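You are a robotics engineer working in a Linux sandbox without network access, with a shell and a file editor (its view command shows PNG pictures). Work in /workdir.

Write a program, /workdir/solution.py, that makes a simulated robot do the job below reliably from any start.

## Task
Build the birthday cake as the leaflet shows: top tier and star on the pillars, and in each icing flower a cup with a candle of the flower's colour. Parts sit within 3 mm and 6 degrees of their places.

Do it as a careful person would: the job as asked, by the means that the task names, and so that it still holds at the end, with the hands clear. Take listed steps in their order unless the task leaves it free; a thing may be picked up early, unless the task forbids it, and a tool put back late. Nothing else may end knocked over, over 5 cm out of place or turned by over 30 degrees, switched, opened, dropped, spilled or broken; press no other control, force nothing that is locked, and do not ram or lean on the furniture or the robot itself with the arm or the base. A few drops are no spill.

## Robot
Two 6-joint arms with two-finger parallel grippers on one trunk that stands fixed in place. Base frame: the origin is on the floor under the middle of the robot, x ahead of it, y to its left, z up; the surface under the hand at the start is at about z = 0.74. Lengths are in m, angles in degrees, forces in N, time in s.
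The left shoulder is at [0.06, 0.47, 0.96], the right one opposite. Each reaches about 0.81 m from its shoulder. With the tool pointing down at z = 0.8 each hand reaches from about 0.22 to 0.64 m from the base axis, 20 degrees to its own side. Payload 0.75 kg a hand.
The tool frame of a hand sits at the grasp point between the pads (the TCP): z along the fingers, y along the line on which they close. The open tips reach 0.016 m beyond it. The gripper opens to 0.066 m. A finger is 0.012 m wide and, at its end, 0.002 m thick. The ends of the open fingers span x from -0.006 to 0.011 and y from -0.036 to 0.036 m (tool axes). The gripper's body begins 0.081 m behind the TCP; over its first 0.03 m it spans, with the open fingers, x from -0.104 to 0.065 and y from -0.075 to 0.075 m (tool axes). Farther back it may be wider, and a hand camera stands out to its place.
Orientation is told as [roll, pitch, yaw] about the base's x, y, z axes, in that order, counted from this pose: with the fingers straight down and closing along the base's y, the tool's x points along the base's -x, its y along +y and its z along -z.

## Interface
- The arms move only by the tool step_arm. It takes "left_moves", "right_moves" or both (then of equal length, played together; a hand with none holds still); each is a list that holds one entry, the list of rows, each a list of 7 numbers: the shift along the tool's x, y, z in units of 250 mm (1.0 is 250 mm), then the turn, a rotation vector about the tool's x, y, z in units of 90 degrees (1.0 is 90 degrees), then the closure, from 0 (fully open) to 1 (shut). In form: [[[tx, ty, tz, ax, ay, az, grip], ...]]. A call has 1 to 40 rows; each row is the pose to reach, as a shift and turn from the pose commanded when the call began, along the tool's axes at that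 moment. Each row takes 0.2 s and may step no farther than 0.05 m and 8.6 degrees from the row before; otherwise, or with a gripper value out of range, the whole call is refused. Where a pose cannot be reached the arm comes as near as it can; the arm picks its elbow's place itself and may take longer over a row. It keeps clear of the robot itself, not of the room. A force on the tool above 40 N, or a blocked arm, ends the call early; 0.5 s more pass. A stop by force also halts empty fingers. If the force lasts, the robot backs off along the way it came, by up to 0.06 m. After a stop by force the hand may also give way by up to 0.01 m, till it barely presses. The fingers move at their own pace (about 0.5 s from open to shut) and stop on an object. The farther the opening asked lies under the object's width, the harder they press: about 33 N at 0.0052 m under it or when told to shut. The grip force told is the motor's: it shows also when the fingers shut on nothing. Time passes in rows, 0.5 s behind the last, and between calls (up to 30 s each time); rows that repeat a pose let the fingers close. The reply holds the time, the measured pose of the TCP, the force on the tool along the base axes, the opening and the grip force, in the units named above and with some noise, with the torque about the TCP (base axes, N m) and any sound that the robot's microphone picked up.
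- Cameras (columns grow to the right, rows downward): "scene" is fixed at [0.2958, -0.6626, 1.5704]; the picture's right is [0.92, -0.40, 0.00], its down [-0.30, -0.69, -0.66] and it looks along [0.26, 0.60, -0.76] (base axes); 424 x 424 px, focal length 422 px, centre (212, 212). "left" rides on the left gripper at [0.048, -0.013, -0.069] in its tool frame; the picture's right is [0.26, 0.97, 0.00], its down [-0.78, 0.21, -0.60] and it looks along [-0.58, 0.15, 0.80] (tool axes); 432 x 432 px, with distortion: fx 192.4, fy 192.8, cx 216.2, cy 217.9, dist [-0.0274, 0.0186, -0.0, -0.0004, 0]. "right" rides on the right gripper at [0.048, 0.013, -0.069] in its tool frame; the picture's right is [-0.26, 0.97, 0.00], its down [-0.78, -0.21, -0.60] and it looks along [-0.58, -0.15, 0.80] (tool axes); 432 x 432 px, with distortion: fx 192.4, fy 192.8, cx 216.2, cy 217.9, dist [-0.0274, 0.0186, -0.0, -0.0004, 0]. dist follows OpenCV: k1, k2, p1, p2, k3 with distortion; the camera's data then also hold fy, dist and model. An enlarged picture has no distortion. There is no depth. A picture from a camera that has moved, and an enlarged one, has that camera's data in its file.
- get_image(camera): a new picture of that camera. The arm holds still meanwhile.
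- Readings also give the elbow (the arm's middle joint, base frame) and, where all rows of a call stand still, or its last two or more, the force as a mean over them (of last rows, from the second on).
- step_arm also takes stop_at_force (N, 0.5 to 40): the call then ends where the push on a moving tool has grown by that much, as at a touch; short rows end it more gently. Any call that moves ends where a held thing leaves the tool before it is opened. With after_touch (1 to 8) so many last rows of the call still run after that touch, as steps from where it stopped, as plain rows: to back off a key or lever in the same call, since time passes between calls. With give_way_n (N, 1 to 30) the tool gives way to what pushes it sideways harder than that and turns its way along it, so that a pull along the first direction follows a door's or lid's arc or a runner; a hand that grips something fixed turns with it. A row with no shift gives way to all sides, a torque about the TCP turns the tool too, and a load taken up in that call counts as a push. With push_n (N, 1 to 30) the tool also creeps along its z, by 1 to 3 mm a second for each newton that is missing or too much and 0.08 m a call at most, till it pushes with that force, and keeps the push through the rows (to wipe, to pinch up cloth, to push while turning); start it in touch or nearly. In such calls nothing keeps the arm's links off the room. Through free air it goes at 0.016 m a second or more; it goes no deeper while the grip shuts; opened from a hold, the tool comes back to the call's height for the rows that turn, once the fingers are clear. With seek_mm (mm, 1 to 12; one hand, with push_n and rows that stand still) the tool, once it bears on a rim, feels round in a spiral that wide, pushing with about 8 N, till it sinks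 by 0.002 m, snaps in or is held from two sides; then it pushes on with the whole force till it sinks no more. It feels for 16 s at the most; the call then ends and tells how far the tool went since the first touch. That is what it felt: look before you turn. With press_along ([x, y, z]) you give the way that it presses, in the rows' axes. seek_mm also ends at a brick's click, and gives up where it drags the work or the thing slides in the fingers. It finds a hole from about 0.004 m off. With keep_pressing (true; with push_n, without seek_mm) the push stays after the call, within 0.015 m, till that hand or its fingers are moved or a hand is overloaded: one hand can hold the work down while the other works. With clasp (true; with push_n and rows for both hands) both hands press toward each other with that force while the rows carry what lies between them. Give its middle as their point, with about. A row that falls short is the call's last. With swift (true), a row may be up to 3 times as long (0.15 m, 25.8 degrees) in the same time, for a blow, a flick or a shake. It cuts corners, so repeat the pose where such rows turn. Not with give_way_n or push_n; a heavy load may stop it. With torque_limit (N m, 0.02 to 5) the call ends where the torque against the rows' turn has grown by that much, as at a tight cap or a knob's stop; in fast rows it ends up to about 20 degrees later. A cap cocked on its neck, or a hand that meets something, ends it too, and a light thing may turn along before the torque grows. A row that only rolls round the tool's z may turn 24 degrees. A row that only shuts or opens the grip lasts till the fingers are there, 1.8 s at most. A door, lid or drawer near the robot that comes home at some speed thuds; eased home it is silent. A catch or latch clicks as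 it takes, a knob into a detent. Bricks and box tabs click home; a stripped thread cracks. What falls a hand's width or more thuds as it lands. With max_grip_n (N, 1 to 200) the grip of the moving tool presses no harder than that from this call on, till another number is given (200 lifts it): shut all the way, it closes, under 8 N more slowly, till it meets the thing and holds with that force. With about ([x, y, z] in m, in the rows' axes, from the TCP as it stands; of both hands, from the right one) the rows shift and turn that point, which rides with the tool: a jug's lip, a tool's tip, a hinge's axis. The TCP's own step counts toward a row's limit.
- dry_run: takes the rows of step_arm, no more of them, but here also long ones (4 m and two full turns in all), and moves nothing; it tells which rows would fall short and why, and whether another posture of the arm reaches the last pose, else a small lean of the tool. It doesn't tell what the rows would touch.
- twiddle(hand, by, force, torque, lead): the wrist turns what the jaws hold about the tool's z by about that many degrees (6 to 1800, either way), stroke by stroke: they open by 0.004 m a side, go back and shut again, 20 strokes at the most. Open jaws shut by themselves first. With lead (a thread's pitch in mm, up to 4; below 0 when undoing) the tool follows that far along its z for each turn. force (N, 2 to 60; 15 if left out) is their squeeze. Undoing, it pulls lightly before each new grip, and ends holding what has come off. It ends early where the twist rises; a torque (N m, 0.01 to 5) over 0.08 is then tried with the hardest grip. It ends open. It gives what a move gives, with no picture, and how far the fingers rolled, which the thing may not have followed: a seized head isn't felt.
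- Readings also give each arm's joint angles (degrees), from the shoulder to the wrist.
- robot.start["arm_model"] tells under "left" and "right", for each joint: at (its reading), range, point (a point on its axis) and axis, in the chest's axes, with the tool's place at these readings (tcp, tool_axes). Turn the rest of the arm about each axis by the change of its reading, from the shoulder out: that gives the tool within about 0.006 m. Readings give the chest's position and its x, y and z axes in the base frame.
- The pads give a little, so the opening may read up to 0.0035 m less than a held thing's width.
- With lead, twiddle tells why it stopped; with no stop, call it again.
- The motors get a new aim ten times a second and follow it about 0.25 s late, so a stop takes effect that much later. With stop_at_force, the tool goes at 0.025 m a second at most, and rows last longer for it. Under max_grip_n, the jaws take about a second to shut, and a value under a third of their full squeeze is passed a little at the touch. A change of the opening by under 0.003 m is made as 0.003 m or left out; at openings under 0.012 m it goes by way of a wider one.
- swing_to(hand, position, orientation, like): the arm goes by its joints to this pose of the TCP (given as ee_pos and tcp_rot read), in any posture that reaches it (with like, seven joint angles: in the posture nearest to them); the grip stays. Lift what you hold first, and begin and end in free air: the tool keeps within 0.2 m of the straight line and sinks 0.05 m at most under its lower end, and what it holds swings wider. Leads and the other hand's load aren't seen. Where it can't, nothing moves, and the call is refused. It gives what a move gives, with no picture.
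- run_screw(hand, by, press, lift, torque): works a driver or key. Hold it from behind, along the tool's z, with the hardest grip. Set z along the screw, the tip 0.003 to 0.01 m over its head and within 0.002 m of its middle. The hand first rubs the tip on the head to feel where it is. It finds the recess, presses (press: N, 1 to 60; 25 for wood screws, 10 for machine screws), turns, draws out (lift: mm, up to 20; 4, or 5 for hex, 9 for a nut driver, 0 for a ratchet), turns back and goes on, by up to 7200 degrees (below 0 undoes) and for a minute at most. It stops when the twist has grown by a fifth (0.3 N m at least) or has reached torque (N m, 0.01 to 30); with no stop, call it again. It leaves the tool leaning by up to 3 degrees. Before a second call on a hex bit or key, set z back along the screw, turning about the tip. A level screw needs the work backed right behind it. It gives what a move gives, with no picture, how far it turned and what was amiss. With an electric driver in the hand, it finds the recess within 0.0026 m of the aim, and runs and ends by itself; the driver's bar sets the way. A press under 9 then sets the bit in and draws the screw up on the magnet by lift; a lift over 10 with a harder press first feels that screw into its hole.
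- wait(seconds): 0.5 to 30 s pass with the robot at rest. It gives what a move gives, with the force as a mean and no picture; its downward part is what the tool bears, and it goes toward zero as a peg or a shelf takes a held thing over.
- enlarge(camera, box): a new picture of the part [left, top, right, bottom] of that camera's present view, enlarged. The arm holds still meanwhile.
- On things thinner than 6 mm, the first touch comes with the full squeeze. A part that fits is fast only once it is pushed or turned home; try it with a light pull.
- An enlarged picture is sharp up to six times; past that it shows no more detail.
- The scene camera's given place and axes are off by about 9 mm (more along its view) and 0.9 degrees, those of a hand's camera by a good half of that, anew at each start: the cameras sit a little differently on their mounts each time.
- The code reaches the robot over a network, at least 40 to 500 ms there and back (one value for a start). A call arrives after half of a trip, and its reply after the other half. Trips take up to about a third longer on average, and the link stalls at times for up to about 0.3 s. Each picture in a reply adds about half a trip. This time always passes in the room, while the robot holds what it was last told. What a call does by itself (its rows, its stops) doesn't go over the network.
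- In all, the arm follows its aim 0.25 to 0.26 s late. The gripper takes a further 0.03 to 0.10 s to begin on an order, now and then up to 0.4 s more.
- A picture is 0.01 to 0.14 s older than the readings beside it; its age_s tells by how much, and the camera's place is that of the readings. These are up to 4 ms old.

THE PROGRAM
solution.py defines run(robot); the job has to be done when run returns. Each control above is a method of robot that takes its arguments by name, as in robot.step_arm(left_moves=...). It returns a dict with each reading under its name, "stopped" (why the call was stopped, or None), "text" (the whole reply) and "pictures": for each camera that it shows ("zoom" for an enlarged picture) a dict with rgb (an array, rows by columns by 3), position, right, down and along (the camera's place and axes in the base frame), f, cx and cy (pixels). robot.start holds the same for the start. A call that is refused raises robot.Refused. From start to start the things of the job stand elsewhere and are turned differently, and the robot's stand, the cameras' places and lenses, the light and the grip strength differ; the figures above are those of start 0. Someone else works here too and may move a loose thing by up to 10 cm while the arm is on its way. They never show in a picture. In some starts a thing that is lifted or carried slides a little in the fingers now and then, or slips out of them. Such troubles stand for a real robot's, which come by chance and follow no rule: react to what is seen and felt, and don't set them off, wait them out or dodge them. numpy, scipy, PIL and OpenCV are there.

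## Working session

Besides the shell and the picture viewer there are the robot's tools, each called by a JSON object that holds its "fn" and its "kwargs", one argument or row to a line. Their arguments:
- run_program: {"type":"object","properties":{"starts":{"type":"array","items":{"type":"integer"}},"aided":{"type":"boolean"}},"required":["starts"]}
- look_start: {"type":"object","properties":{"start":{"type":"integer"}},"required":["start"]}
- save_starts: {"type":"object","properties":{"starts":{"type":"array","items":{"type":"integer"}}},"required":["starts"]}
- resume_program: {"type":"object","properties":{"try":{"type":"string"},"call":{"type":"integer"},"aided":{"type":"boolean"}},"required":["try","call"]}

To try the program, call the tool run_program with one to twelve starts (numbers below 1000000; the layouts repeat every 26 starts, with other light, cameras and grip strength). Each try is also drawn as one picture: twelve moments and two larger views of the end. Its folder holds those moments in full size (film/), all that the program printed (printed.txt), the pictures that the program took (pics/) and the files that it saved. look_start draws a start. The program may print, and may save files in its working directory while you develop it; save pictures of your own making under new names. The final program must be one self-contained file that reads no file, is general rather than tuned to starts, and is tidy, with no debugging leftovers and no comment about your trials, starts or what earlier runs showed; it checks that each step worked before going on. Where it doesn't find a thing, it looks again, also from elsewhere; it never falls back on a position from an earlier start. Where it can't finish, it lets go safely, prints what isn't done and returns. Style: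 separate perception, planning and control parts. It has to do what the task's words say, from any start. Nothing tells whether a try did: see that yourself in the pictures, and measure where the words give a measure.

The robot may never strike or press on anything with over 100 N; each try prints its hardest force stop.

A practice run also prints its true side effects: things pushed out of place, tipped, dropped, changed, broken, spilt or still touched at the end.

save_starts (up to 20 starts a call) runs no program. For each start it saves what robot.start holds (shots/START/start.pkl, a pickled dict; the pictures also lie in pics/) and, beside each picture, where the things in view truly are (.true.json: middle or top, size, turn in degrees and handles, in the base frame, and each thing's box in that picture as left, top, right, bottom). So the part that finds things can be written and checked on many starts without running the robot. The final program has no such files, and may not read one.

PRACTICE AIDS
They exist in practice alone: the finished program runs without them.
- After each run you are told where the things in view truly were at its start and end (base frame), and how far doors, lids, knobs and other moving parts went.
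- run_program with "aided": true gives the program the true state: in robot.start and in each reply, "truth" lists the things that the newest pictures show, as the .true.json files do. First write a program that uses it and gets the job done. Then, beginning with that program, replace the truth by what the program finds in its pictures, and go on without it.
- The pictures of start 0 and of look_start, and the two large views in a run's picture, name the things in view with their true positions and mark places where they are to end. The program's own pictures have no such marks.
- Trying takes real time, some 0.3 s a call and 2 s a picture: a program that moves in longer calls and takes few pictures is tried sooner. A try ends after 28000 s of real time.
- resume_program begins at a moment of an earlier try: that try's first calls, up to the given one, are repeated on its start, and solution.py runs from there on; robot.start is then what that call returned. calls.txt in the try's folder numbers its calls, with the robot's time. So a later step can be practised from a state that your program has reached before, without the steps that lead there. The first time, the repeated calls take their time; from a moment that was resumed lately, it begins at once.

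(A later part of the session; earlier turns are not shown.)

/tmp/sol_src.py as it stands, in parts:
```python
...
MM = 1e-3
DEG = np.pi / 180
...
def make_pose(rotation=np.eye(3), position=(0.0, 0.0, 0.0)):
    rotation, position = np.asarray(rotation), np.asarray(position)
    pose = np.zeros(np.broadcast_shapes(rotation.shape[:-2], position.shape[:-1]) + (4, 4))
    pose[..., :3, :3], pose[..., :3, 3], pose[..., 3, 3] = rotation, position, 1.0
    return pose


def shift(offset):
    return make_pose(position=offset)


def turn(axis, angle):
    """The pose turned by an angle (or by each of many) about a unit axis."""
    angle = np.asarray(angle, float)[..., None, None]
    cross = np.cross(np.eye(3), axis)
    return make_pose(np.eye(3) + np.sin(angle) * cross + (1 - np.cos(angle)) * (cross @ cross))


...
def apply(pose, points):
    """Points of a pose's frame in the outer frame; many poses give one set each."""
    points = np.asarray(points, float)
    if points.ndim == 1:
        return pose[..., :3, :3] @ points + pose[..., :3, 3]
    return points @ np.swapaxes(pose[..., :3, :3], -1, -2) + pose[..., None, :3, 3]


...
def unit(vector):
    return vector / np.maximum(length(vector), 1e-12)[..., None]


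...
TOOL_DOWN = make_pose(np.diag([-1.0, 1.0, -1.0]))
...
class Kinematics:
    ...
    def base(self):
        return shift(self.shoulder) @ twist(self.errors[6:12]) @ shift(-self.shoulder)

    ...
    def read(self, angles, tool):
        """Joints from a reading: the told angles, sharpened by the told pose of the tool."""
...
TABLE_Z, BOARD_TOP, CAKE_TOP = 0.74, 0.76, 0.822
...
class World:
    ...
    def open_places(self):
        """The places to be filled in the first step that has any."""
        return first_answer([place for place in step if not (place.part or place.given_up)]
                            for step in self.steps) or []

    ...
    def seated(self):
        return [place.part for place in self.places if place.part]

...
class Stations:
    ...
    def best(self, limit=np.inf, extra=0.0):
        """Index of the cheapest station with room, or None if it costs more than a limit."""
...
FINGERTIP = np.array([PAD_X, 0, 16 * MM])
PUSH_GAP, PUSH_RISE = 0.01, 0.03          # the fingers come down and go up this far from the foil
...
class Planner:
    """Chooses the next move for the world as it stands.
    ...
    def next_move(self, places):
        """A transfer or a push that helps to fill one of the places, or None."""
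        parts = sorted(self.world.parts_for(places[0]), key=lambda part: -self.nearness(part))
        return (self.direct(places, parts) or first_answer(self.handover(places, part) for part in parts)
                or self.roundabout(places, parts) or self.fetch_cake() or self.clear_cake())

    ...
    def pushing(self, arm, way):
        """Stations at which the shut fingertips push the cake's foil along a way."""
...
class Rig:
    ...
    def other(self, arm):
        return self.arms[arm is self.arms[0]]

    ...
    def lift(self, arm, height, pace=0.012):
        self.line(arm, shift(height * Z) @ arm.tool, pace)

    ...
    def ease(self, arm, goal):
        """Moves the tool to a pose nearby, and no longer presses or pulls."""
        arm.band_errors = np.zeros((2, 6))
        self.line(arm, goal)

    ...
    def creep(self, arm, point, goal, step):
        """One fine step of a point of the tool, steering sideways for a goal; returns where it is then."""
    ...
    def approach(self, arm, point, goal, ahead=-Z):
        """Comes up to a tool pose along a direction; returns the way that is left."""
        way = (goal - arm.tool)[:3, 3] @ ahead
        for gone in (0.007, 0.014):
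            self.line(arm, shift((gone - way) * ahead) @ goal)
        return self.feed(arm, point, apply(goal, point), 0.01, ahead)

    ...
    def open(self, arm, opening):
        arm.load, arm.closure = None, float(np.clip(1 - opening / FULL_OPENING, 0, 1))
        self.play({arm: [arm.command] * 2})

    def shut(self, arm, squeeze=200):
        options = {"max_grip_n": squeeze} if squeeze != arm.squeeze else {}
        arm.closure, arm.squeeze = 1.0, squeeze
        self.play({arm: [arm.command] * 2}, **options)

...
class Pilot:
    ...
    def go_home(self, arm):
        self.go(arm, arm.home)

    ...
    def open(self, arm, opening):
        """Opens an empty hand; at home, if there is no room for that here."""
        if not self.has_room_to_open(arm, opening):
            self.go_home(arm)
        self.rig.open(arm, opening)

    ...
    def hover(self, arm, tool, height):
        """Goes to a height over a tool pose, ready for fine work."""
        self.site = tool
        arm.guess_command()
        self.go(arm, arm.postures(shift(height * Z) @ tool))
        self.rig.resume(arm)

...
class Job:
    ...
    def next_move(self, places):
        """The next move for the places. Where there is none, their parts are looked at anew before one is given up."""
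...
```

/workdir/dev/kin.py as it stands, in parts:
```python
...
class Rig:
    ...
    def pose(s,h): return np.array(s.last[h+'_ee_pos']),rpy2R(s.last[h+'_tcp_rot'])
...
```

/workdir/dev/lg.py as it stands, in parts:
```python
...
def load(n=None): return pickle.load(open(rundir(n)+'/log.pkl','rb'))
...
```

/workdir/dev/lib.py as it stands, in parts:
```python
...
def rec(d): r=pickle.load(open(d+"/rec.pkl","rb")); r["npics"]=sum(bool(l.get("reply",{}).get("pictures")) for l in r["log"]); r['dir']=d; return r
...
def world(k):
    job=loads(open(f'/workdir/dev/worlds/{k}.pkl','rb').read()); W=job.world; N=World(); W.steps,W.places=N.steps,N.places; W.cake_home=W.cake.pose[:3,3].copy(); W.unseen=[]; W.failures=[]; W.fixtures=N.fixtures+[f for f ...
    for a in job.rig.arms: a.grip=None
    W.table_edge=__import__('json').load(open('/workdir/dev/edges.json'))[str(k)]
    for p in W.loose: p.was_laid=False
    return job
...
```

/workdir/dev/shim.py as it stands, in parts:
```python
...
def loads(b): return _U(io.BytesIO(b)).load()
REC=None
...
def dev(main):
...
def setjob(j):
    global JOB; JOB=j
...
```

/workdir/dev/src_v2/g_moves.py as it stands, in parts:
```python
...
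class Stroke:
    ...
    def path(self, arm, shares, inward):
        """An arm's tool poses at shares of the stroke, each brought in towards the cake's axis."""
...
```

```bash
cd /workdir/dev; cat > t88.py <<'E'
from lib import *
import re
rows=[]
for d in sorted(glob.glob('/workdir/runs/0*')):
    n=int(os.path.basename(d)[:3])
    if n<34 or not os.path.exists(d+'/full.txt') or not os.path.exists(d+'/rec.pkl'): continue
    T=open(d+'/full.txt').read()
    if 'PUSH' not in T: continue
    r=rec(d)
    for m in re.finditer(r'(\d+) PUSH (\w+) (\S+) (\S+) \S+\n(.*?)(\d+) cake \[(\S+)/\d+\] (\S+) (\S+) (\S+) / \S+ \S+ (\S+);',T,re.S):
        c0,h=int(m[1]),m[2]; way=np.array([float(m[3]),float(m[4])]); a=unit(way)
        Ss=np.array([[float(x) for x in s] for s in re.findall(r's: (\S+) (\S+) (\S+); (\S+) (\S+)',m[5])])
        if not len(Ss): continue
        try: job=loads([b for k,t,b in r['marks'] if t=='move' and k==c0][0])
        except Exception as e: continue
        # the shove calls: those moving along the way at low height
        L=[l['reply'] for l in r['log'][c0:int(m[6])] if 'left_ee_pos' in l.get('reply',{})]
        P=np.array([l[h+'_ee_pos'] for l in L]); F=np.array([l[h+'_force'] for l in L])
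        e=(np.where(P[:,2]<P[:,2].min()+.012,P[:,:2]@a,-9)).argmax(); sl=slice(e-len(Ss)+1,e+1)
        tool=make_pose(Rotation.from_euler('xyz',L[e][h+'_tcp_rot'],degrees=True).as_matrix(),P[e])@TOOL_DOWN
        diff=np.array([float(m[8]),float(m[9])])
        print(os.path.basename(d),c0,h[0],'seated',len(job.world.seated()),'way',way.round(),'gone %.0f'%Ss[-1,3],'z',Ss[:3,2],'%.1f'%Ss[-1,2],'F %.0f %.0f'%((F[sl,:2]@a)[1:].mean(),F[sl,2][1:].mean()),'tilt %.0f'%np.degrees(np.arccos(-tool[2,2])),'yax %.1f'%abs(tool[:2,1]@a),'cake',m[7],'%.1f %.1f'%(diff@a,np.cross(a,diff)),m[11])
E
python3 t88.py 2>&1 | grep -v Deprec
```

```text
  print(os.path.basename(d),c0,h[0],'seated',len(job.world.seated()),'way',way.round(),'gone %.0f'%Ss[-1,3],'z',Ss[:3,2],'%.1f'%Ss[-1,2],'F %.0f %.0f'%((F[sl,:2]@a)[1:].mean(),F[sl,2][1:].mean()),'tilt %.0f'%np.degrees(np.arccos(-tool[2,2])),'yax %.1f'%abs(tool[:2,1]@a),'cake',m[7],'%.1f %.1f'%(diff@a,np.cross(a,diff)),m[11])
/workdir/dev/t88.py:22: RuntimeWarning: Mean of empty slice.
  print(os.path.basename(d),c0,h[0],'seated',len(job.world.seated()),'way',way.round(),'gone %.0f'%Ss[-1,3],'z',Ss[:3,2],'%.1f'%Ss[-1,2],'F %.0f %.0f'%((F[sl,:2]@a)[1:].mean(),F[sl,2][1:].mean()),'tilt %.0f'%np.degrees(np.arccos(-tool[2,2])),'yax %.1f'%abs(tool[:2,1]@a),'cake',m[7],'%.1f %.1f'%(diff@a,np.cross(a,diff)),m[11])
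numpy/_core/_methods.py:144: RuntimeWarning: invalid value encountered in scalar divide
  ret = ret.dtype.type(ret / rcount)
045_start104 647 r seated 8 way [-39.  46.] gone 58 z [-0.1  2.9 -0.6] -3.1 F -12 -5 tilt 37 yax 0.6 cake 0.93 1.1 -4.1 1.3
045_start104 674 l seated 8 way [-25. -43.] gone 46 z [-0.3 -1.2 -1.5] -2.4 F -8 6 tilt 39 yax 0.7 cake 0.91 -0.0 -4.5 1.7
045_start104 703 r seated 8 way [-52.  30.] gone 2 z [4.3] 4.3 F nan nan tilt 53 yax 0.9 cake 0.91 -0.4 0.0 0.0
045_start104 721 r seated 8 way [-52.  30.] gone 8 z [3.4 4.1] 4.1 F 3 8 tilt 53 yax 0.9 cake 0.90 -1.6 0.4 -0.4
045_start104 741 r seated 8 way [-52.  30.] gone 2 z [4.2] 4.2 F nan nan tilt 53 yax 0.9 cake 0.91 -0.0 0.1 -0.0
045_start104 759 r seated 8 way [-46.  39.] gone 64 z [-2.1  0.2 -1.6] -3.1 F -11 -4 tilt 37 yax 0.6 cake 0.95 0.0 -2.8 -0.3
045_start104 836 l seated 9 way [-15. -13.] gone 16 z [0.3 3.4 4.5] 4.5 F -6 1 tilt 34 yax 0.7 cake 0.93 -1.3 -0.2 -0.3
045_start104 857 l seated 9 way [-9. -5.] gone 13 z [ 1.2 -0.1] -0.1 F -2 4 tilt 33 yax 0.6 cake 0.94 2.4 1.2 -1.0
045_start104 1405 r seated 19 way [ 85. -31.] gone 91 z [ 0.  -0.1  0.7] -1.5 F -7 3 tilt 29 yax 0.9 cake 0.88 3.4 -5.2 -1.5
045_start104 1435 r seated 19 way [50.  0.] gone 51 z [-0.5 -0.3 -2.3] -3.3 F -16 7 tilt 23 yax 0.9 cake 0.94 -1.8 2.8 5.3
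045_start111 630 r seated 8 way [-25.  43.] gone 54 z [ 0.6  0.3 -5.4] -2.4 F -8 -5 tilt 38 yax 0.5 cake 0.92 2.7 -0.7 -1.2
045_start111 656 l seated 8 way [ -7. -39.] gone 40 z [-0.4 -0.  -1.3] -1.8 F -11 5 tilt 29 yax 0.8 cake 0.92 0.4 -0.0 0.8
045_start111 694 r seated 8 way [-32.  38.] gone 36 z [-0.4  2.6  3.7] -2.9 F -11 2 tilt 43 yax 0.7 cake 0.93 -2.0 9.3 -13.4
045_start111 724 r seated 8 way [-23.  19.] gone 28 z [ 3.5  1.2 -2. ] -0.6 F -9 -1 tilt 54 yax 0.9 cake 0.94 -1.9 0.5 1.1
045_start111 746 l seated 8 way [-32. -38.] gone 49 z [ 1.5  1.3 -3. ] -4.2 F -6 -4 tilt 34 yax 0.6 cake 0.91 4.0 0.1 1.1
045_start111 837 r seated 9 way [-31.  26.] gone 44 z [-2.1 -1.5 -3.2] -3.2 F -8 -4 tilt 38 yax 0.5 cake 0.91 1.3 -1.7 -0.7
045_start111 1403 r seated 19 way [ 89. -16.] gone 88 z [ 0.9 -1.1 -1.2] -2.4 F -10 5 tilt 22 yax 0.9 cake 0.81 -1.7 -3.1 -2.5
045_start111 1435 r seated 19 way [ 59. -10.] gone 63 z [-1.6  0.7  0.4] -3.8 F -14 6 tilt 21 yax 0.9 cake 0.82 -1.1 -5.5 -1.1
045_start112 666 r seated 9 way [-39.  46.] gone 7 z [1.8 4.7] 4.7 F -2 6 tilt 39 yax 0.7 cake 0.89 -2.2 0.4 0.8
045_start112 686 r seated 9 way [-39.  46.] gone 64 z [-1.4 -0.3  0.2] -2.5 F -12 -4 tilt 33 yax 0.7 cake 0.92 1.2 0.4 1.0
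045_start112 714 r seated 9 way [-35.  20.] gone 3 z [4.2] 4.2 F nan nan tilt 54 yax 0.9 cake 0.92 -1.1 -0.2 -0.0
045_start112 733 r seated 9 way [-35.  20.] gone 43 z [ 1.9  0.7 -2.6] -3.5 F -17 -8 tilt 48 yax 0.3 cake 0.91 2.6 2.9 -2.6
045_start112 759 l seated 9 way [-23. -19.] gone 7 z [3.4 5.9] 5.9 F 1 8 tilt 34 yax 0.5 cake 0.88 -2.5 0.6 -0.6
045_start112 778 l seated 9 way [-23. -19.] gone 7 z [1.6 5.1] 5.1 F 2 8 tilt 34 yax 0.5 cake 0.89 -1.1 0.3 -0.9
045_start112 798 l seated 9 way [-23. -19.] gone 36 z [ 1.  -1.  -2.8] -2.6 F -8 -3 tilt 34 yax 0.5 cake 0.92 2.3 0.8 -1.6
045_start112 1352 r seated 19 way [ 85. -31.] gone 94 z [-1.2  0.2 -1.5] -2.9 F -7 3 tilt 23 yax 0.9 cake 0.87 -2.4 -11.9 -1.0
045_start112 1385 r seated 19 way [30.  0.] gone 31 z [-0.7 -0.5 -1.5] -3.3 F -16 8 tilt 28 yax 0.9 cake 0.89 -1.5 -2.5 -1.4
045_start113 602 r seated 7 way [-15.  26.] gone 4 z [4.3] 4.3 F nan nan tilt 51 yax 0.9 cake 0.93 -0.6 -0.3 0.1
045_start113 623 r seated 7 way [-15.  26.] gone 35 z [ 3.4  1.2 -3.1] -2.5 F -7 3 tilt 51 yax 0.9 cake 0.92 -1.1 -0.5 2.4
045_start113 649 l seated 7 way [-17. -47.] gone 55 z [-0.2  0.8 -2.5] -3.6 F -8 7 tilt 37 yax 0.5 cake 0.97 1.8 -2.5 4.1
045_start113 743 r seated 8 way [-25.  43.] gone 54 z [-1.5  2.  -1.6] -3.9 F -6 -1 tilt 36 yax 0.6 cake 0.95 0.5 -0.7 -1.4
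045_start113 854 l seated 9 way [-15. -26.] gone 28 z [ 2.3  1.4 -3.1] -4.2 F -7 3 tilt 38 yax 0.5 cake 0.92 1.8 0.5 -0.5
045_start113 880 r seated 9 way [-38.  32.] gone 3 z [4.8] 4.8 F nan nan tilt 51 yax 0.9 cake 0.88 -1.7 -1.1 -0.1
045_start113 899 r seated 9 way [-38.  32.] gone 16 z [2.8 5.8] 5.8 F 6 9 tilt 47 yax 0.3 cake 0.94 -13.7 0.3 0.3
045_start113 918 r seated 9 way [-38.  32.] gone 49 z [ 2.6  1.4 -0.5] -2.5 F -13 -7 tilt 45 yax 0.3 cake 0.91 0.8 -0.8 1.1
045_start113 943 l seated 9 way [-13. -15.] gone 25 z [-2.2  1.5 -2.7] -2.7 F -4 1 tilt 39 yax 0.4 cake 0.86 2.3 -0.3 0.5
045_start113 966 r seated 9 way [5. 9.] gone 12 z [-1.9 -2.3] -2.3 F -18 8 tilt 35 yax 0.7 cake 0.93 1.6 0.7 -0.5
045_start113 1537 l seated 19 way [ 89. -16.] gone 90 z [-0.5 -0.9 -1.5] -3.5 F -20 8 tilt 24 yax 0.9 cake 0.93 -1.7 -0.8 -5.5
045_start113 1572 r seated 19 way [39. -7.] gone 40 z [-0.5 -0.4 -1.4] -2.9 F -13 5 tilt 29 yax 0.9 cake 0.88 -2.0 0.4 1.5
045_start116 731 l seated 8 way [-30. -52.] gone 58 z [ 0.7 -2.9 -3.1] -2.8 F -7 1 tilt 40 yax 0.7 cake 0.93 0.8 1.2 -2.6
045_start116 762 r seated 8 way [-39.  46.] gone 59 z [-1.7  0.9 -2.1] -4.2 F -9 -4 tilt 35 yax 0.6 cake 0.93 3.8 -0.3 -2.4
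045_start116 789 l seated 8 way [-46. -39.] gone 3 z [4.8] 4.8 F nan nan tilt 52 yax 0.9 cake 0.90 -0.9 0.3 -0.0
045_start116 806 l seated 8 way [-46. -39.] gone 60 z [-1.9  2.2  3.9] -1.4 F -11 -3 tilt 51 yax 0.9 cake 0.91 -2.4 -0.4 -2.3
045_start116 912 r seated 9 way [-31.  26.] gone 38 z [ 1.   0.7 -1. ] -1.1 F -12 -3 tilt 30 yax 0.7 cake 0.94 1.4 -2.2 0.6
045_start116 1474 r seated 19 way [89. 16.] gone 90 z [ 0.2  0.  -1.5] -2.2 F -16 6 tilt 25 yax 0.9 cake 0.90 -3.7 1.9 4.7
045_start116 1506 l seated 19 way [50.  0.] gone 52 z [-0.3  0.5 -0.7] -3.0 F -17 5 tilt 29 yax 0.9 cake 0.87 -1.0 0.6 -1.7
045_start126 606 l seated 8 way [-39. -46.] gone 59 z [-1.9 -0.2  0.3] -2.7 F -10 -1 tilt 39 yax 0.7 cake 0.92 0.3 -0.9 -1.2
045_start126 639 r seated 8 way [-46.  39.] gone 60 z [ 0.2 -1.2 -2.7] -1.9 F -14 -7 tilt 38 yax 0.5 cake 0.93 1.1 -1.5 0.5
045_start126 784 l seated 9 way [-26. -31.] gone 44 z [0.1 1.8 1.8] -4.4 F -7 2 tilt 24 yax 0.9 cake 0.91 -1.1 0.4 2.2
045_start126 1377 r seated 19 way [85. 31.] gone 90 z [-1.1 -0.7 -2.8] -3.1 F -18 7 tilt 23 yax 0.9 cake 0.84 -2.3 -7.5 -2.3
045_start20 619 r seated 8 way [-46.  39.] gone 61 z [ 3.   0.7 -0.7] -1.2 F -13 -5 tilt 51 yax 0.9 cake 0.94 1.8 2.7 0.4
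045_start20 649 l seated 8 way [-46. -39.] gone 59 z [-1.6 -1.2 -0.7] -0.4 F -12 -5 tilt 43 yax 0.7 cake 0.92 0.7 -0.3 -1.6
045_start20 740 l seated 9 way [-17. -10.] gone 20 z [ 2.4 -1.5 -1.6] -1.1 F -13 -5 tilt 52 yax 0.9 cake 0.87 -0.4 -0.6 -0.0
045_start20 764 r seated 9 way [-6.  8.] gone 10 z [-3.7  0.8] 0.8 F -6 -10 tilt 26 yax 0.9 cake 0.90 0.0 -1.6 1.2
045_start20 1383 r seated 19 way [90.  0.] gone 89 z [-0.3 -0.3 -0.7] -2.3 F -14 7 tilt 24 yax 0.9 cake 0.86 -2.5 -6.2 -4.8
045_start2019 705 r seated 9 way [-23.  19.] gone 33 z [ 3.6  3.9 -2.8] -2.1 F -13 -3 tilt 49 yax 0.9 cake 0.91 -1.3 -0.5 1.9
045_start2019 731 r seated 9 way [-8.  6.] gone 10 z [1.2 1.9] 1.9 F 6 6 tilt 39 yax 0.6 cake 0.92 2.3 -0.3 1.1
045_start2019 1701 l seated 15 way [ 31. -26.] gone 41 z [-0.1 -0.4 -2. ] -3.5 F -28 8 tilt 25 yax 0.9 cake 0.67 -1.0 0.1 1.2
045_start2046 700 r seated 9 way [-35.  20.] gone 38 z [-0.7  2.   1.5] -2.1 F -13 -4 tilt 34 yax 0.7 cake 0.94 0.9 2.1 0.1
045_start2046 725 l seated 9 way [-9. -5.] gone 10 z [2.3 0.8] 0.8 F 5 6 tilt 48 yax 0.5 cake 0.89 1.4 -0.4 0.5
045_start2046 1308 r seated 19 way [ 38. -14.] gone 39 z [ 2.3  1.1 -1. ] -3.5 F -6 4 tilt 26 yax 0.9 cake 0.90 -1.4 -0.5 2.6
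045_start2057 715 l seated 9 way [-26. -15.] gone 29 z [-1.3  2.6  1.1] -2.1 F -11 -3 tilt 49 yax 0.8 cake 0.91 -4.4 0.2 -1.1
045_start2057 741 l seated 9 way [-9. -5.] gone 13 z [ 4.  -3.7] -3.7 F -6 4 tilt 44 yax 0.5 cake 0.93 2.0 0.1 0.4
045_start2057 1342 r seated 19 way [26. 15.] gone 28 z [-0.6 -0.5 -2. ] -3.9 F -18 8 tilt 24 yax 0.9 cake 0.91 -0.4 -1.3 -0.8
045_start72 650 r seated 8 way [-46.  39.] gone 62 z [ 3.4  1.2 -2.1] -2.4 F -14 -8 tilt 51 yax 0.9 cake 0.93 -1.6 3.0 0.3
045_start72 679 l seated 8 way [-46. -39.] gone 65 z [-0.3  1.9  1.3] -4.2 F -11 -6 tilt 38 yax 0.6 cake 0.93 1.7 1.6 1.0
045_start72 763 r seated 9 way [-17.  10.] gone 25 z [-3.3  2.9 -2.2] -4.2 F -6 -1 tilt 35 yax 0.6 cake 0.92 1.4 -0.7 -0.2
045_start72 1460 l seated 17 way [90.  0.] gone 8 z [3.8 4.2] 4.2 F -15 13 tilt 28 yax 0.0 cake 0.86 -2.4 -0.2 1.3
045_start72 1481 l seated 17 way [90.  0.] gone 88 z [-0.5 -0.8 -2.4] -3.0 F -13 7 tilt 28 yax 0.5 cake 0.80 0.9 5.0 -2.4
046_start131 672 l seated 9 way [-46. -39.] gone 44 z [-1.4 -2.3 -1.9] 3.8 F -13 -7 tilt 52 yax 0.9 cake 0.92 -1.9 -0.5 -1.0
046_start131 697 l seated 9 way [-38. -32.] gone 50 z [-2.2 -3.1 -2.6] -4.1 F -9 -5 tilt 46 yax 0.5 cake 0.94 0.5 5.3 -4.6
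046_start131 719 r seated 9 way [-26.  15.] gone 30 z [ 0.2 -3.3 -2.8] -1.4 F -15 -5 tilt 35 yax 0.6 cake 0.94 1.6 -0.8 0.2
046_start131 740 l seated 9 way [-9. -5.] gone 11 z [-0.6 -2.4] -2.4 F 5 9 tilt 42 yax 0.5 cake 0.92 1.8 -0.2 0.6
046_start131 1326 l seated 19 way [78. 45.] gone 88 z [-1.5 -3.6 -3.2] -2.4 F -9 -4 tilt 29 yax 0.8 cake 0.88 0.5 -2.8 -1.2
046_start135 904 l seated 9 way [ 20. -35.] gone 38 z [-5.  -4.9 -2.7] -3.3 F -16 7 tilt 38 yax 0.6 cake 0.92 2.1 2.0 -4.6
046_start135 929 l seated 9 way [ 3. -9.] gone 11 z [-4.1 -5.2] -5.2 F -16 7 tilt 34 yax 0.7 cake 0.92 2.6 -1.0 -0.3
046_start135 1485 r seated 19 way [-25.  43.] gone 52 z [-0.7 -3.3 -3.4] -2.6 F -7 6 tilt 30 yax 0.9 cake 0.87 -1.8 2.2 -1.3
046_start136 726 r seated 9 way [ 0. 60.] gone 59 z [-2.5 -3.2 -3.2] -3.3 F -12 7 tilt 24 yax 0.9 cake 0.91 -1.3 -1.4 -2.6
046_start136 755 r seated 9 way [ 0. 10.] gone 10 z [-2.7 -4.9] -4.9 F -13 9 tilt 24 yax 0.9 cake 0.93 0.0 0.2 -0.7
046_start136 1456 l seated 17 way [ -0. -60.] gone 58 z [-2.7 -2.7 -2.8] -2.7 F -18 7 tilt 23 yax 0.1 cake 0.90 1.8 1.5 -2.6
046_start143 985 r seated 9 way [-52.  30.] gone 4 z [-0.1  4.2] 4.2 F 5 8 tilt 47 yax 0.8 cake 0.91 -1.0 -0.2 0.0
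046_start143 1004 r seated 9 way [-52.  30.] gone 61 z [ 0.8 -4.7 -3.3] -3.0 F -12 -5 tilt 42 yax 0.4 cake 0.91 1.8 2.2 -2.9
046_start143 1030 l seated 9 way [-9. -5.] gone 9 z [2.7 2.7 2.7] 2.7 F -6 2 tilt 38 yax 0.7 cake 0.94 -2.9 1.1 -1.0
046_start143 1050 l seated 9 way [-9. -5.] gone 12 z [0.4 0.3] 0.3 F 2 6 tilt 34 yax 0.6 cake 0.94 2.5 -0.2 -0.8
046_start143 1952 r seated 19 way [ 66. -24.] gone 69 z [-1.1 -2.4 -4. ] -4.3 F -6 2 tilt 29 yax 0.9 cake 0.84 -1.7 -1.8 0.5
046_start144 587 l seated 7 way [38. 14.] gone 39 z [-2.1 -3.7 -4.1] -3.3 F -6 -7 tilt 43 yax 0.4 cake 0.96 3.4 -2.6 -0.2
046_start144 966 r seated 9 way [-20.  56.] gone 59 z [-1.9 -4.  -3.1] -1.9 F -5 -0 tilt 21 yax 0.9 cake 0.92 -1.7 1.6 2.1
046_start144 994 r seated 9 way [-23.  19.] gone 29 z [ 0.1 -1.  -1.5] -0.7 F -8 -3 tilt 20 yax 0.9 cake 0.93 0.8 -1.4 -0.6
046_start144 1016 r seated 9 way [ 0. 30.] gone 30 z [-2.3 -4.3 -4. ] -3.5 F -13 6 tilt 21 yax 0.9 cake 0.90 0.2 2.0 -0.2
046_start145 585 r seated 8 way [-46.  39.] gone 60 z [0.4 0.9 0.4] -3.5 F -14 -4 tilt 31 yax 0.7 cake 0.92 -0.8 -1.3 -0.4
046_start145 1184 r seated 19 way [ 46. -39.] gone 62 z [ 0.3 -1.1 -1.5] -1.3 F -10 -4 tilt 30 yax 0.8 cake 0.88 1.7 1.1 0.7
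046_start146 670 r seated 9 way [-17.  47.] gone 56 z [-4.  -3.9 -3.6] -1.5 F -6 2 tilt 26 yax 0.9 cake 0.91 -0.9 -0.8 -3.2
046_start146 1297 l seated 19 way [ 17. -47.] gone 51 z [-3.5 -3.6 -3.7] -3.7 F -28 10 tilt 25 yax 0.5 cake 0.91 1.4 1.5 0.4
046_start2019 752 r seated 9 way [-23.  19.] gone 29 z [-0.7 -1.1 -1.3] -1.2 F -15 -5 tilt 49 yax 0.9 cake 0.91 0.1 -1.1 1.8
046_start2019 773 r seated 9 way [-8.  6.] gone 11 z [0.1 0.7 1.2] 1.2 F -7 -0 tilt 39 yax 0.7 cake 0.94 1.2 -0.0 0.8
046_start2019 1423 l seated 19 way [ 31. -26.] gone 38 z [-2.3 -4.2 -4.6] -3.0 F -29 7 tilt 25 yax 0.9 cake 0.88 -0.3 2.1 1.5
046_start72 644 r seated 8 way [-46.  39.] gone 27 z [-1.5 -1.2 -0.9] 3.6 F -11 -5 tilt 51 yax 0.9 cake 0.93 -3.0 0.9 -0.6
046_start72 665 l seated 8 way [-46. -39.] gone 59 z [-1.  -1.2 -1.5] -2.0 F -12 -8 tilt 52 yax 0.9 cake 0.93 -2.0 -1.1 -1.7
046_start72 754 r seated 9 way [-38.  32.] gone 51 z [-0.9  0.  -2.8] -1.9 F -10 -5 tilt 36 yax 0.5 cake 0.92 2.0 -0.2 -0.9
046_start72 779 l seated 9 way [-13. -15.] gone 19 z [-3.  -3.7 -4.6] -4.6 F -5 -2 tilt 28 yax 0.9 cake 0.93 -0.0 -0.3 1.3
046_start72 1443 l seated 19 way [90.  0.] gone 90 z [-2.  -3.8 -3.7] -3.1 F -16 7 tilt 22 yax 0.9 cake 0.87 -2.5 2.5 -1.3
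051_start162 714 r seated 9 way [ 0. 60.] gone 60 z [-3.1 -3.4 -3.2] -3.3 F -12 7 tilt 24 yax 0.9 cake 0.93 -1.9 -1.0 -3.9
051_start162 742 r seated 9 way [-3.  9.] gone 13 z [-0.8 -3.4] -3.4 F -8 7 tilt 24 yax 0.9 cake 0.93 -1.0 0.6 -0.7
051_start162 1408 l seated 19 way [ -0. -70.] gone 69 z [-3.9 -3.7 -3.6] -3.7 F -18 7 tilt 28 yax 0.1 cake 0.90 1.6 -0.3 -1.5
051_start169 701 r seated 9 way [-52.  30.] gone 4 z [0.1 3. ] 3.0 F 1 7 tilt 47 yax 0.8 cake 0.95 -1.3 0.1 0.1
051_start169 722 r seated 9 way [-52.  30.] gone 61 z [-0.1 -2.7 -2.4] -0.8 F -14 -7 tilt 42 yax 0.4 cake 0.93 3.3 4.1 -2.4
051_start169 747 l seated 9 way [-9. -5.] gone 12 z [-2.4 -1.1] -1.1 F 3 4 tilt 33 yax 0.6 cake 0.93 1.6 0.6 -0.5
051_start169 1333 r seated 19 way [ 66. -24.] gone 70 z [-2.8 -3.5 -2.4] -3.3 F -6 1 tilt 29 yax 0.9 cake 0.94 -1.6 0.2 3.0
051_start174 762 r seated 9 way [-43.  25.] gone 48 z [-1.6 -1.2 -1. ] -1.5 F -15 -6 tilt 48 yax 0.9 cake 0.88 -1.3 0.5 0.8
051_start174 794 l seated 9 way [-5. -9.] gone 13 z [-0.7 -3.4 -4.3] -4.3 F -8 6 tilt 28 yax 0.9 cake 0.92 0.0 -1.0 -0.0
051_start174 1380 r seated 19 way [ 38. -14.] gone 47 z [-2.  -4.4 -4.3] -5.5 F -7 -0 tilt 27 yax 0.9 cake 0.83 -0.7 0.9 2.4
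051_start176 626 r seated 8 way [-46.  39.] gone 61 z [-1.4 -1.7 -1.6] -0.4 F -12 -6 tilt 51 yax 0.9 cake 0.92 -0.3 2.6 1.4
051_start176 653 l seated 8 way [-46. -39.] gone 63 z [-0.3 -0.4 -1.2] -3.2 F -13 -6 tilt 38 yax 0.6 cake 0.91 2.6 1.2 0.4
051_start176 725 r seated 9 way [-19.   7.] gone 18 z [-1.6 -1.9 -0.9] -0.9 F -14 -4 tilt 51 yax 0.9 cake 0.92 1.1 0.5 0.8
051_start176 1311 r seated 19 way [90.  0.] gone 89 z [-2.1 -3.3 -3.4] -3.4 F -12 6 tilt 24 yax 0.9 cake 0.89 -2.9 -4.1 -5.7
051_start177 1303 r seated 18 way [ 0. 60.] gone 60 z [-0.1 -0.7 -2.5] -3.9 F -18 16 tilt 25 yax 0.9 cake 0.28 -16.5 -3.3 -2.1
051_start178 597 l seated 8 way [-39. -46.] gone 58 z [-0.4 -0.6 -0.5] -3.0 F -9 -3 tilt 39 yax 0.7 cake 0.92 0.1 -1.4 -1.5
051_start178 627 r seated 8 way [-46.  39.] gone 59 z [-1.8 -5.7 -3.7] -3.4 F -11 -5 tilt 38 yax 0.5 cake 0.93 0.3 -1.9 0.4
051_start178 737 l seated 9 way [-31. -26.] gone 39 z [-0.6 -3.6 -2.8] -1.6 F -10 -4 tilt 34 yax 0.6 cake 0.91 1.4 2.6 -1.6
051_start178 1329 l seated 19 way [85. 31.] gone 88 z [-1.1 -3.9 -3.3] -5.3 F -7 2 tilt 25 yax 0.9 cake 0.86 -3.3 -5.9 -1.0
051_start180 736 r seated 9 way [-38.  32.] gone 56 z [-1.  -3.1 -0.7] -2.5 F -11 -4 tilt 24 yax 0.5 cake 0.90 1.1 0.0 0.6
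051_start180 761 r seated 9 way [ 8. -6.] gone 11 z [-1.4 -0.7] -0.7 F 5 6 tilt 31 yax 0.7 cake 0.93 1.4 1.1 -1.1
051_start180 1311 r seated 19 way [ 31. -26.] gone 41 z [-2.3 -1.8 -2. ] -1.5 F -10 -3 tilt 31 yax 0.7 cake 0.89 0.0 0.9 0.2
051_start181 671 r seated 9 way [-20.  56.] gone 60 z [-0.9 -2.8 -3.2] -3.4 F -9 7 tilt 22 yax 0.9 cake 0.92 -2.3 -0.4 -2.5
051_start181 1235 l seated 19 way [ 20. -56.] gone 60 z [-4.6 -5.1 -3.7] -4.0 F -21 8 tilt 37 yax 0.7 cake 0.87 -0.4 -2.4 -2.6
```

```bash
cd /workdir/dev; cat res.sh build.sh x13.py; cat ../src/a_geometry.py
```

```text
#!/bin/bash
cd /workdir/dev; (echo "RUN,CALL,NSTEPS='$1',$2,$3"; cat xr.py) > x0.py; ./build.sh x0.py
#!/bin/bash
cd /workdir; cat src/[a-z]_*.py dev/shim.py dev/$1 > solution.py; python3 -c "import ast;ast.parse(open('/workdir/solution.py').read())"
def main(robot):
    r=pickle.load(open(f'/workdir/runs/{RUN}/rec.pkl','rb')); job=loads([m for m in r['marks'] if m[1] in('move','surveyed') and m[0]==CALL][-1][2]); job.rig.robot=robot; setjob(job)
    put=Handler.put; dropped=set()
    def drop(self,t):
        if t.part.name not in OFF or t.part.name in dropped: return put(self,t)
        dropped.add(t.part.name); arm=t.arm; o=OFF[t.part.name]
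        job.pilot.hover(arm, shift(np.array(o[:3])*MM)@t.goal@turn(Z,o[3]*DEG)@inverse(arm.hold), t.part.kind.rise)
        job.rig.open(arm,arm.grip.opening); raise Lost(t.part,'slipped (test)')
    Handler.put=drop
    job.STEPS=NSTEPS; job.build()
    print('# setbacks',job.setbacks,'undone',[str(p) for p in job.world.places if not p.part][:3])
run=dev(main)
"""Builds the birthday cake of the leaflet with two arms and their hand cameras.

Sections: geometry, models of the things, perception, planning, control, the job.
Lengths are in metres and angles in radians; a pose is a 4 x 4 matrix.
"""
import contextlib
import functools
import itertools

import cv2
import numpy as np
from scipy.optimize import least_squares
from scipy.spatial.transform import Rotation

MM = 1e-3
DEG = np.pi / 180
X, Y, Z = np.eye(3)
HANDS = ("left", "right")


class Trouble(Exception):
    """A step did not work; the caller may try it another way."""


# ======================================================================================
# Geometry
# ======================================================================================

def make_pose(rotation=np.eye(3), position=(0.0, 0.0, 0.0)):
    rotation, position = np.asarray(rotation), np.asarray(position)
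    pose = np.zeros(np.broadcast_shapes(rotation.shape[:-2], position.shape[:-1]) + (4, 4))
    pose[..., :3, :3], pose[..., :3, 3], pose[..., 3, 3] = rotation, position, 1.0
    return pose


def shift(offset):
    return make_pose(position=offset)


def turn(axis, angle):
    """The pose turned by an angle (or by each of many) about a unit axis."""
    angle = np.asarray(angle, float)[..., None, None]
    cross = np.cross(np.eye(3), axis)
    return make_pose(np.eye(3) + np.sin(angle) * cross + (1 - np.cos(angle)) * (cross @ cross))


def twist(six):
    """The pose given by a shift and a rotation vector."""
    return make_pose(Rotation.from_rotvec(six[..., 3:]).as_matrix(), six[..., :3])


def inverse(pose):
    back = np.swapaxes(pose[..., :3, :3], -1, -2)
    return make_pose(back, -(back @ pose[..., :3, 3:])[..., 0])


def apply(pose, points):
    """Points of a pose's frame in the outer frame; many poses give one set each."""
    points = np.asarray(points, float)
    if points.ndim == 1:
        return pose[..., :3, :3] @ points + pose[..., :3, 3]
    return points @ np.swapaxes(pose[..., :3, :3], -1, -2) + pose[..., None, :3, 3]


def difference(pose, base):
    """Shift and rotation vector, in the outer axes, that lead from base to pose."""
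    spin = pose[..., :3, :3] @ np.swapaxes(base[..., :3, :3], -1, -2)
    return np.concatenate([pose[..., :3, 3] - base[..., :3, 3],
                           Rotation.from_matrix(spin).as_rotvec()], -1)


def nudged(pose, six, pivot=None):
    """The pose shifted, and turned about a pivot (its origin if none), in the outer axes."""
    pivot = pose[:3, 3] if pivot is None else pivot
    return shift(pivot) @ twist(np.asarray(six, float)) @ shift(-pivot) @ pose


def planar(x, y, z, yaw):
    return shift(np.stack(np.broadcast_arrays(x, y, z), -1)) @ turn(Z, yaw)


def yaw_of(pose):
    return np.arctan2(pose[..., 1, 0], pose[..., 0, 0])


def bearing(vector):
    return np.arctan2(vector[..., 1], vector[..., 0])


def wrap(angle, period=2 * np.pi):
    return (angle + period / 2) % period - period / 2


def length(vector):
    return np.linalg.norm(vector, axis=-1)


def unit(vector):
    return vector / np.maximum(length(vector), 1e-12)[..., None]


def lean_of(pose):
    """Angle between a pose's z axis and the vertical."""
    return np.arccos(np.clip(pose[..., 2, 2], -1, 1))


def first_answer(answers):
    """The first of the answers that is not empty, or None."""
    return next(filter(None, answers), None)


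def combinations(*ranges):
    """Every combination of the given values, as one flat array for each."""
    return [a.ravel() for a in np.meshgrid(*ranges, indexing="ij")]


TOOL_DOWN = make_pose(np.diag([-1.0, 1.0, -1.0]))


def tool_attitude(heading, tilt, spin=0.0):
    """The tool pointing down, tilted towards a heading, then spun about its own axis."""
    return turn(Z, heading) @ turn(Y, -np.asarray(tilt)) @ TOOL_DOWN @ turn(Z, spin)


class Kinematics:
    """One arm: its nominal chain, and the errors by which the true arm differs from it."""

    UPPER_ARM = np.array([0.05955, 0.0, 0.3])
    FOREARM, WRIST_TO_TCP = 0.3, 0.1998
    LOW = np.array([-170, -95, 20, -150, 12, -170]) * DEG
    HIGH = np.array([170, 69, 170, 150, 122, 170]) * DEG
    # Expected size of the errors: joint offsets, pose of the arm's base, pose of the camera.
    SPREAD = np.r_[[2 * DEG] * 6, [3 * MM] * 3, [0.4 * DEG] * 3, [3.5 * MM] * 3, [0.5 * DEG] * 3]

    def __init__(self, hand):
        side = 1 if hand == "left" else -1
        self.signs = np.array([-side, 1, 1, -side, 1, -side])
        self.shoulder = np.array([0.06, 0.47 * side, 0.96])
        axes = [[0.2555 * side, -0.7756, -0.5773], [0.9668, 0.2048 * side, 0.1527 * side],
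                [0.0, -0.5971, 0.8021]]
        self.mount = make_pose(Rotation.from_matrix(axes).as_matrix(),
                               [0.0478, -0.0127 * side, -0.0694])
        self.errors = np.zeros(18)

    def links(self, q):
        """Nominal elbow point, wrist point and tool pose at joint readings q."""
        q = np.moveaxis(np.asarray(q), -1, 0)
        elbow = shift(self.shoulder) @ turn(Z, q[0]) @ turn(Y, q[1]) @ shift(self.UPPER_ARM)
        wrist = elbow @ turn(Y, q[2]) @ shift(self.FOREARM * Z)
        tool = wrist @ turn(Z, q[3]) @ turn(Y, q[4]) @ turn(Z, q[5]) @ shift(self.WRIST_TO_TCP * Z)
        return elbow[..., :3, 3], wrist[..., :3, 3], tool

    def nominal(self, q):
        return self.links(q)[2]

    def nominal_joints(self, tool):
        """Joint readings for nominal tool poses; NaN beyond the arm's length."""
        wrist = apply(tool, -self.WRIST_TO_TCP * Z) - self.shoulder
        upper, offset = length(self.UPPER_ARM), np.arctan2(self.UPPER_ARM[0], self.UPPER_ARM[2])
        cosine = (length(wrist) ** 2 - upper ** 2 - self.FOREARM ** 2) / (2 * upper * self.FOREARM)
        bend = np.arccos(np.where(np.abs(cosine) <= 1, cosine, np.nan))
        pitch = (np.arctan2(length(wrist[..., :2]), wrist[..., 2])
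                 - np.arctan2(self.FOREARM * np.sin(bend), upper + self.FOREARM * np.cos(bend)))
        rest = turn(Y, -pitch - bend) @ turn(Z, -bearing(wrist)) @ tool
        return np.stack([bearing(wrist), pitch - offset, bend + offset, bearing(rest[..., :3, 2]),
                         lean_of(rest), np.arctan2(rest[..., 2, 1], -rest[..., 2, 0])], -1)

    def base(self):
        return shift(self.shoulder) @ twist(self.errors[6:12]) @ shift(-self.shoulder)

    def tool(self, q):
        """True tool pose at joint readings q."""
        return self.base() @ self.nominal(q + self.errors[:6])

    def eye(self):
        """True pose of the camera in the tool frame."""
        return self.mount @ twist(self.errors[12:])

    def joints(self, tool):
        """Joint readings that give true tool poses; NaN outside the working ranges."""
        q = self.nominal_joints(inverse(self.base()) @ tool) - self.errors[:6]
        return np.where(self.allows(q)[..., None], q, np.nan)

    def allows(self, q):
        housing_at_forearm = (q[..., 4] > 98 * DEG) & (np.abs(q[..., 5]) > 105 * DEG)
        return ((q >= self.LOW) & (q <= self.HIGH)).all(-1) & ~housing_at_forearm

    def friction(self, q):
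        """Lower and upper edge of the band in which each joint rests beside its aim."""
        elbow, wrist, tool = self.links(q)
        outward, forearm = apply(turn(Z, q[..., 0]), X), unit(wrist - elbow)
        weight = ((7.4 * (elbow - self.shoulder) + 12.3 * (wrist - self.shoulder)) * outward).sum(-1)
        per_weight = np.multiply.outer(weight, [0, 1, 0, 0, 0, 0])
        roll = np.multiply.outer(np.cross(forearm, tool[..., :3, 2])[..., 2], [0, 0, 0, -0.4, 0, 0])
        middle = np.array([0, 0.17, 0.28, 0, 0.03, 0]) + 0.17 * per_weight + roll
        half = np.array([0.13, 0.25, 0.45, 0.17, 0.25, 0.2]) + 0.12 * per_weight
        return np.stack([middle - half, middle + half]) * DEG

    def read(self, angles, tool):
        """Joints from a reading: the told angles, sharpened by the told pose of the tool."""
        q = np.radians(np.array(angles)[[0, 1, 3, 4, 5, 6]]) * self.signs
        around = self.nominal(q + np.vstack([np.zeros(6), np.eye(6) * 1e-5]))
        scale = np.repeat([1 / 0.08e-3, 1 / 0.6e-3], 3)
        system = np.vstack([(difference(around[1:], around[0]) / 1e-5 * scale).T, np.eye(6) / 0.6e-3])
        wanted = np.r_[difference(tool, around[0]) * scale, np.zeros(6)]
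        return q + np.linalg.lstsq(system, wanted, rcond=None)[0]
```

```bash
cd /workdir/dev; cat > x14.py <<'E'
RUN,CALL='051_start177',1303
def touch(job,arm,tool):
    rig=job.rig; job.pilot.go_home(rig.other(arm)); rig.shut(arm); job.pilot.hover(arm,tool,PUSH_RISE)
    rig.approach(arm,FINGERTIP,shift(4*MM*Z)@tool); print(); print('#',arm.hand,len(REC.log),(arm.q/DEG).round())
    goal=apply(tool,FINGERTIP); base=[]
    for n in range(16):
        here=rig.creep(arm,FINGERTIP,goal,-1.5*MM*Z); F=REC.log[-1]['reply'][arm.hand+'_force']
        print(f'{(here[2]-TABLE_Z)/MM:.1f}/{F[2]:.0f}/{-arm.held_down/MM:.1f}',end='  '); base.append(F[2])
        if F[2]>min(base)+13 or here[2]<TABLE_Z-8*MM: break
    print()
    rig.ease(arm,shift(4*MM*Z)@tool); rig.lift(arm,PUSH_RISE)
def main(robot):
    r=pickle.load(open(f'/workdir/runs/{RUN}/rec.pkl','rb')); job=loads([m for m in r['marks'] if m[1] in('move','surveyed') and m[0]==CALL][-1][2]); job.rig.robot=robot; setjob(job)
    for a in job.rig.arms: print(a.hand,a.kinematics.errors[:6]/DEG,a.kinematics.errors[6:9]/MM,a.kinematics.errors[9:12]/DEG,a.kinematics.errors[12:15]/MM,a.kinematics.errors[15:]/DEG)
    push=job.next_move(job.world.open_places()); print(push.way,job.world.cake.pose[:3,3],[t['centre'] for t in REC.truth if 'iced' in t['name']])
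    touch(job,push.arm,shift(-PUSH_GAP*unit(push.way))@push.tool)
    for arm in job.rig.arms:
        for h in range(0,360,60):
            way=apply(turn(Z,h*DEG),0.01*X); st=Planner(job.rig.arms,job.world,1).pushing(arm,way); i=st.best(3.5)
            if i:
                print('way',h,end=' ')
                try: touch(job,arm,shift(-PUSH_GAP*unit(way))@st.paths[i][0])
                except Trouble as e: print(e)
run=dev(main)
E
./build.sh x14.py
```

```text
(no output)
```

{"fn": "resume_program", "kwargs": {
  "try": "051_start177",
  "call": 1303,
  "aided": true
}}

```text
start 177: the program ran to its end; ended at 2008 s after 221 calls; force stops 0; side effects: none; picture: runs/052_start177/film.png
truly, at the start (base frame, m): iced birthday cake middle [0.406, -0.078, 0.781], turned 54.0 degrees; spiked pillar middle [0.293, -0.299, 0.789], turned -86.0 degrees; spiked pillar middle [0.353, -0.294, 0.789], turned -86.0 degrees; spiked pillar middle [0.297, -0.353, 0.789], turned -86.0 degrees; spiked pillar middle [0.357, -0.349, 0.789], turned -86.0 degrees; separator plate middle [0.469, -0.316, 0.774], turned -86.0 degrees; small top tier middle [0.357, -0.426, 0.784], turned -86.0 degrees; gold star topper middle [0.507, -0.413, 0.774], turned -86.0 degrees; candle cup middle [0.237, 0.399, 0.747], turned 20.0 degrees; pink striped candle middle [0.43, 0.315, 0.773], turned -90.0 degrees; candle cup middle [0.43, 0.433, 0.747], turned -30.0 degrees; blue striped candle middle [0.495, 0.25, 0.773], turned -90.0 degrees; candle cup middle [0.446, 0.131, 0.747], turned 76.0 degrees; yellow striped candle middle [0.43, 0.185, 0.773], turned -90.0 degrees; candle cup middle [0.236, 0.183, 0.747], turned -70.0 degrees; pink striped candle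 middle [0.495, 0.185, 0.773], turned -90.0 degrees
truly, at the end (base frame, m): iced birthday cake middle [0.405, -0.078, 0.78], turned 53.0 degrees; spiked pillar middle [0.411, -0.114, 0.83], turned -151.0 degrees; spiked pillar middle [0.442, -0.073, 0.83], turned 32.0 degrees; spiked pillar middle [0.369, -0.083, 0.83], turned 20.0 degrees; spiked pillar middle [0.4, -0.042, 0.83], turned 36.0 degrees; separator plate middle [0.406, -0.077, 0.884], turned 53.0 degrees; small top tier middle [0.406, -0.077, 0.898], turned -162.0 degrees; gold star topper middle [0.405, -0.079, 0.936], turned 52.0 degrees; candle cup middle [0.366, -0.131, 0.819], turned -6.0 degrees; pink striped candle middle [0.366, -0.131, 0.853], turned 24.0 degrees; candle cup middle [0.445, -0.025, 0.819], turned 55.0 degrees; blue striped candle middle [0.379, -0.018, 0.853], turned 63.0 degrees; candle cup middle [0.432, -0.138, 0.819], turned -40.0 degrees; yellow striped candle middle [0.604, -0.128, 0.743], turned -165.0 degrees; candle cup middle [0.379, -0.017, 0.819], turned -79.0 degrees; pink striped candle middle [0.445, -0.025, 0.853], turned 103.0 degrees
4.  92. -58.  42.  14.]
# right 121 [ 75.  51.  76. -36.  79.  46.]
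# right 151 [ 30.  29. 123.  74.  33. -37.]
# right 175 [ 24.  47.  79.  33.  63. -25.]
# right 203 [ 72.  58.  58. -39.  67.  15.]

calls 221 pics 0 sim 2008 real 136 in calls 125
```

```bash
cd /workdir; grep -v "^d:\|^c:" runs/052_start177/full.txt | sed 's/\(d\|c\): [^;]*; \?[0-9.]* \?//g' | cut -c1-260
```

```text
left [ 0.557  0.439 -0.08  -2.926 -2.023  4.341] [0.012 0.897 0.981] [-0.136 -0.294  0.022] [-0.625 -2.509  2.719] [-0.263 -0.205  0.199]
right [-0.668  0.107  0.347  0.837 -1.24  -1.149] [-0.007 -0.902 -4.524] [ 0.044 -0.189 -0.027] [  4.09    0.887 -19.545] [ 0.076 -0.191 -0.322]
[0.   0.06 0.  ] [ 0.409 -0.081  0.82 ] [[0.405, -0.078, 0.78]]
# right 9 [ 28.  32. 109.  40.  36.  -5.]
9.6/4/1.5  7.8/5/1.2  6.3/5/1.1  4.2/6/0.1  2.9/3/0.4  0.7/5/0.6  -1.1/5/1.0  -2.8/5/0.0  -4.1/5/-0.0  -4.9/7/1.3  -4.9/10/2.6  -5.0/12/3.9  -5.0/12/5.3  -5.0/16/6.6  
way 0 
# left 35 [-76.  49.  78.  49.  36. -85.]
7.5/5/0.4  5.3/6/-0.1  3.7/5/-0.1  2.9/8/0.5  2.9/8/1.5  2.9/8/1.9  2.8/9/2.8  2.9/8/2.3  2.9/9/4.4  3.0/8/5.8  3.0/10/7.3  3.0/10/8.4  3.0/11/9.4  2.9/11/9.7  3.1/10/10.9  3.1/10/12.3  
way 240 
# left 65 [-39.  59.  56. -31.  58. -11.]
8.0/4/-0.0  6.1/5/-0.0  5.2/3/0.2  2.9/4/-0.2  1.3/4/-0.2  0.5/8/0.4  0.4/8/1.9  0.3/11/3.1  0.3/12/4.0  0.4/13/5.0  0.3/13/6.0  0.4/14/7.6  0.4/15/8.8  0.5/14/10.1  0.5/17/11.6  
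way 300 
# left 92 [-44.  44.  92. -58.  42.  14.]
7.8/4/-0.3  5.6/5/0.2  4.6/5/0.9  3.3/5/0.1  0.8/6/-0.5  0.8/7/1.1  0.8/10/2.0  0.8/10/3.2  0.8/10/4.3  0.7/10/5.3  0.8/13/6.9  0.8/10/7.8  0.9/10/9.2  0.9/11/10.4  0.9/12/11.6  0.9/14/13.0  
way 0 
# right 121 [ 75.  51.  76. -36.  79.  46.]
8.5/6/-0.1  6.8/6/-0.1  5.3/3/0.3  3.9/5/0.6  1.9/4/0.3  0.7/5/0.6  -0.9/6/0.0  -2.2/5/0.3  -3.6/6/0.5  -4.3/8/0.9  -4.4/6/1.5  -4.4/8/2.4  -4.4/12/4.4  -4.4/11/4.8  -4.3/12/6.4  -4.4/15/7.8  
way 60 
# right 151 [ 30.  29. 123.  74.  33. -37.]
6.7/6/0.3  5.6/6/1.1  4.6/7/1.4  2.3/5/1.0  0.3/5/1.2  -1.4/6/1.0  -2.9/6/0.8  -4.5/5/1.4  -4.6/13/2.8  -4.7/15/4.4  -4.7/20/5.7  
way 120 
# right 175 [ 24.  47.  79.  33.  63. -25.]
8.0/6/0.3  5.8/6/-0.0  3.2/5/0.0  0.5/1/0.3  -1.8/3/-0.0  -2.6/5/0.8  -4.4/5/0.4  -4.8/8/1.5  -4.9/6/1.3  -4.8/9/1.0  -4.8/10/2.4  -4.9/13/3.9  -4.9/13/5.3  -4.8/16/6.8  
way 300 
# right 203 [ 72.  58.  58. -39.  67.  15.]
8.1/4/1.3  8.4/5/-0.0  8.3/4/2.8  4.0/2/0.4  4.4/6/0.0  2.8/5/0.7  0.4/6/-0.0  -1.7/7/-0.3  -3.6/6/-0.6  -4.1/6/0.2  -4.5/2/2.2  -4.5/4/2.0  -4.5/2/1.9  -4.5/5/3.3  -4.5/6/3.4  -4.5/7/4.1  
```

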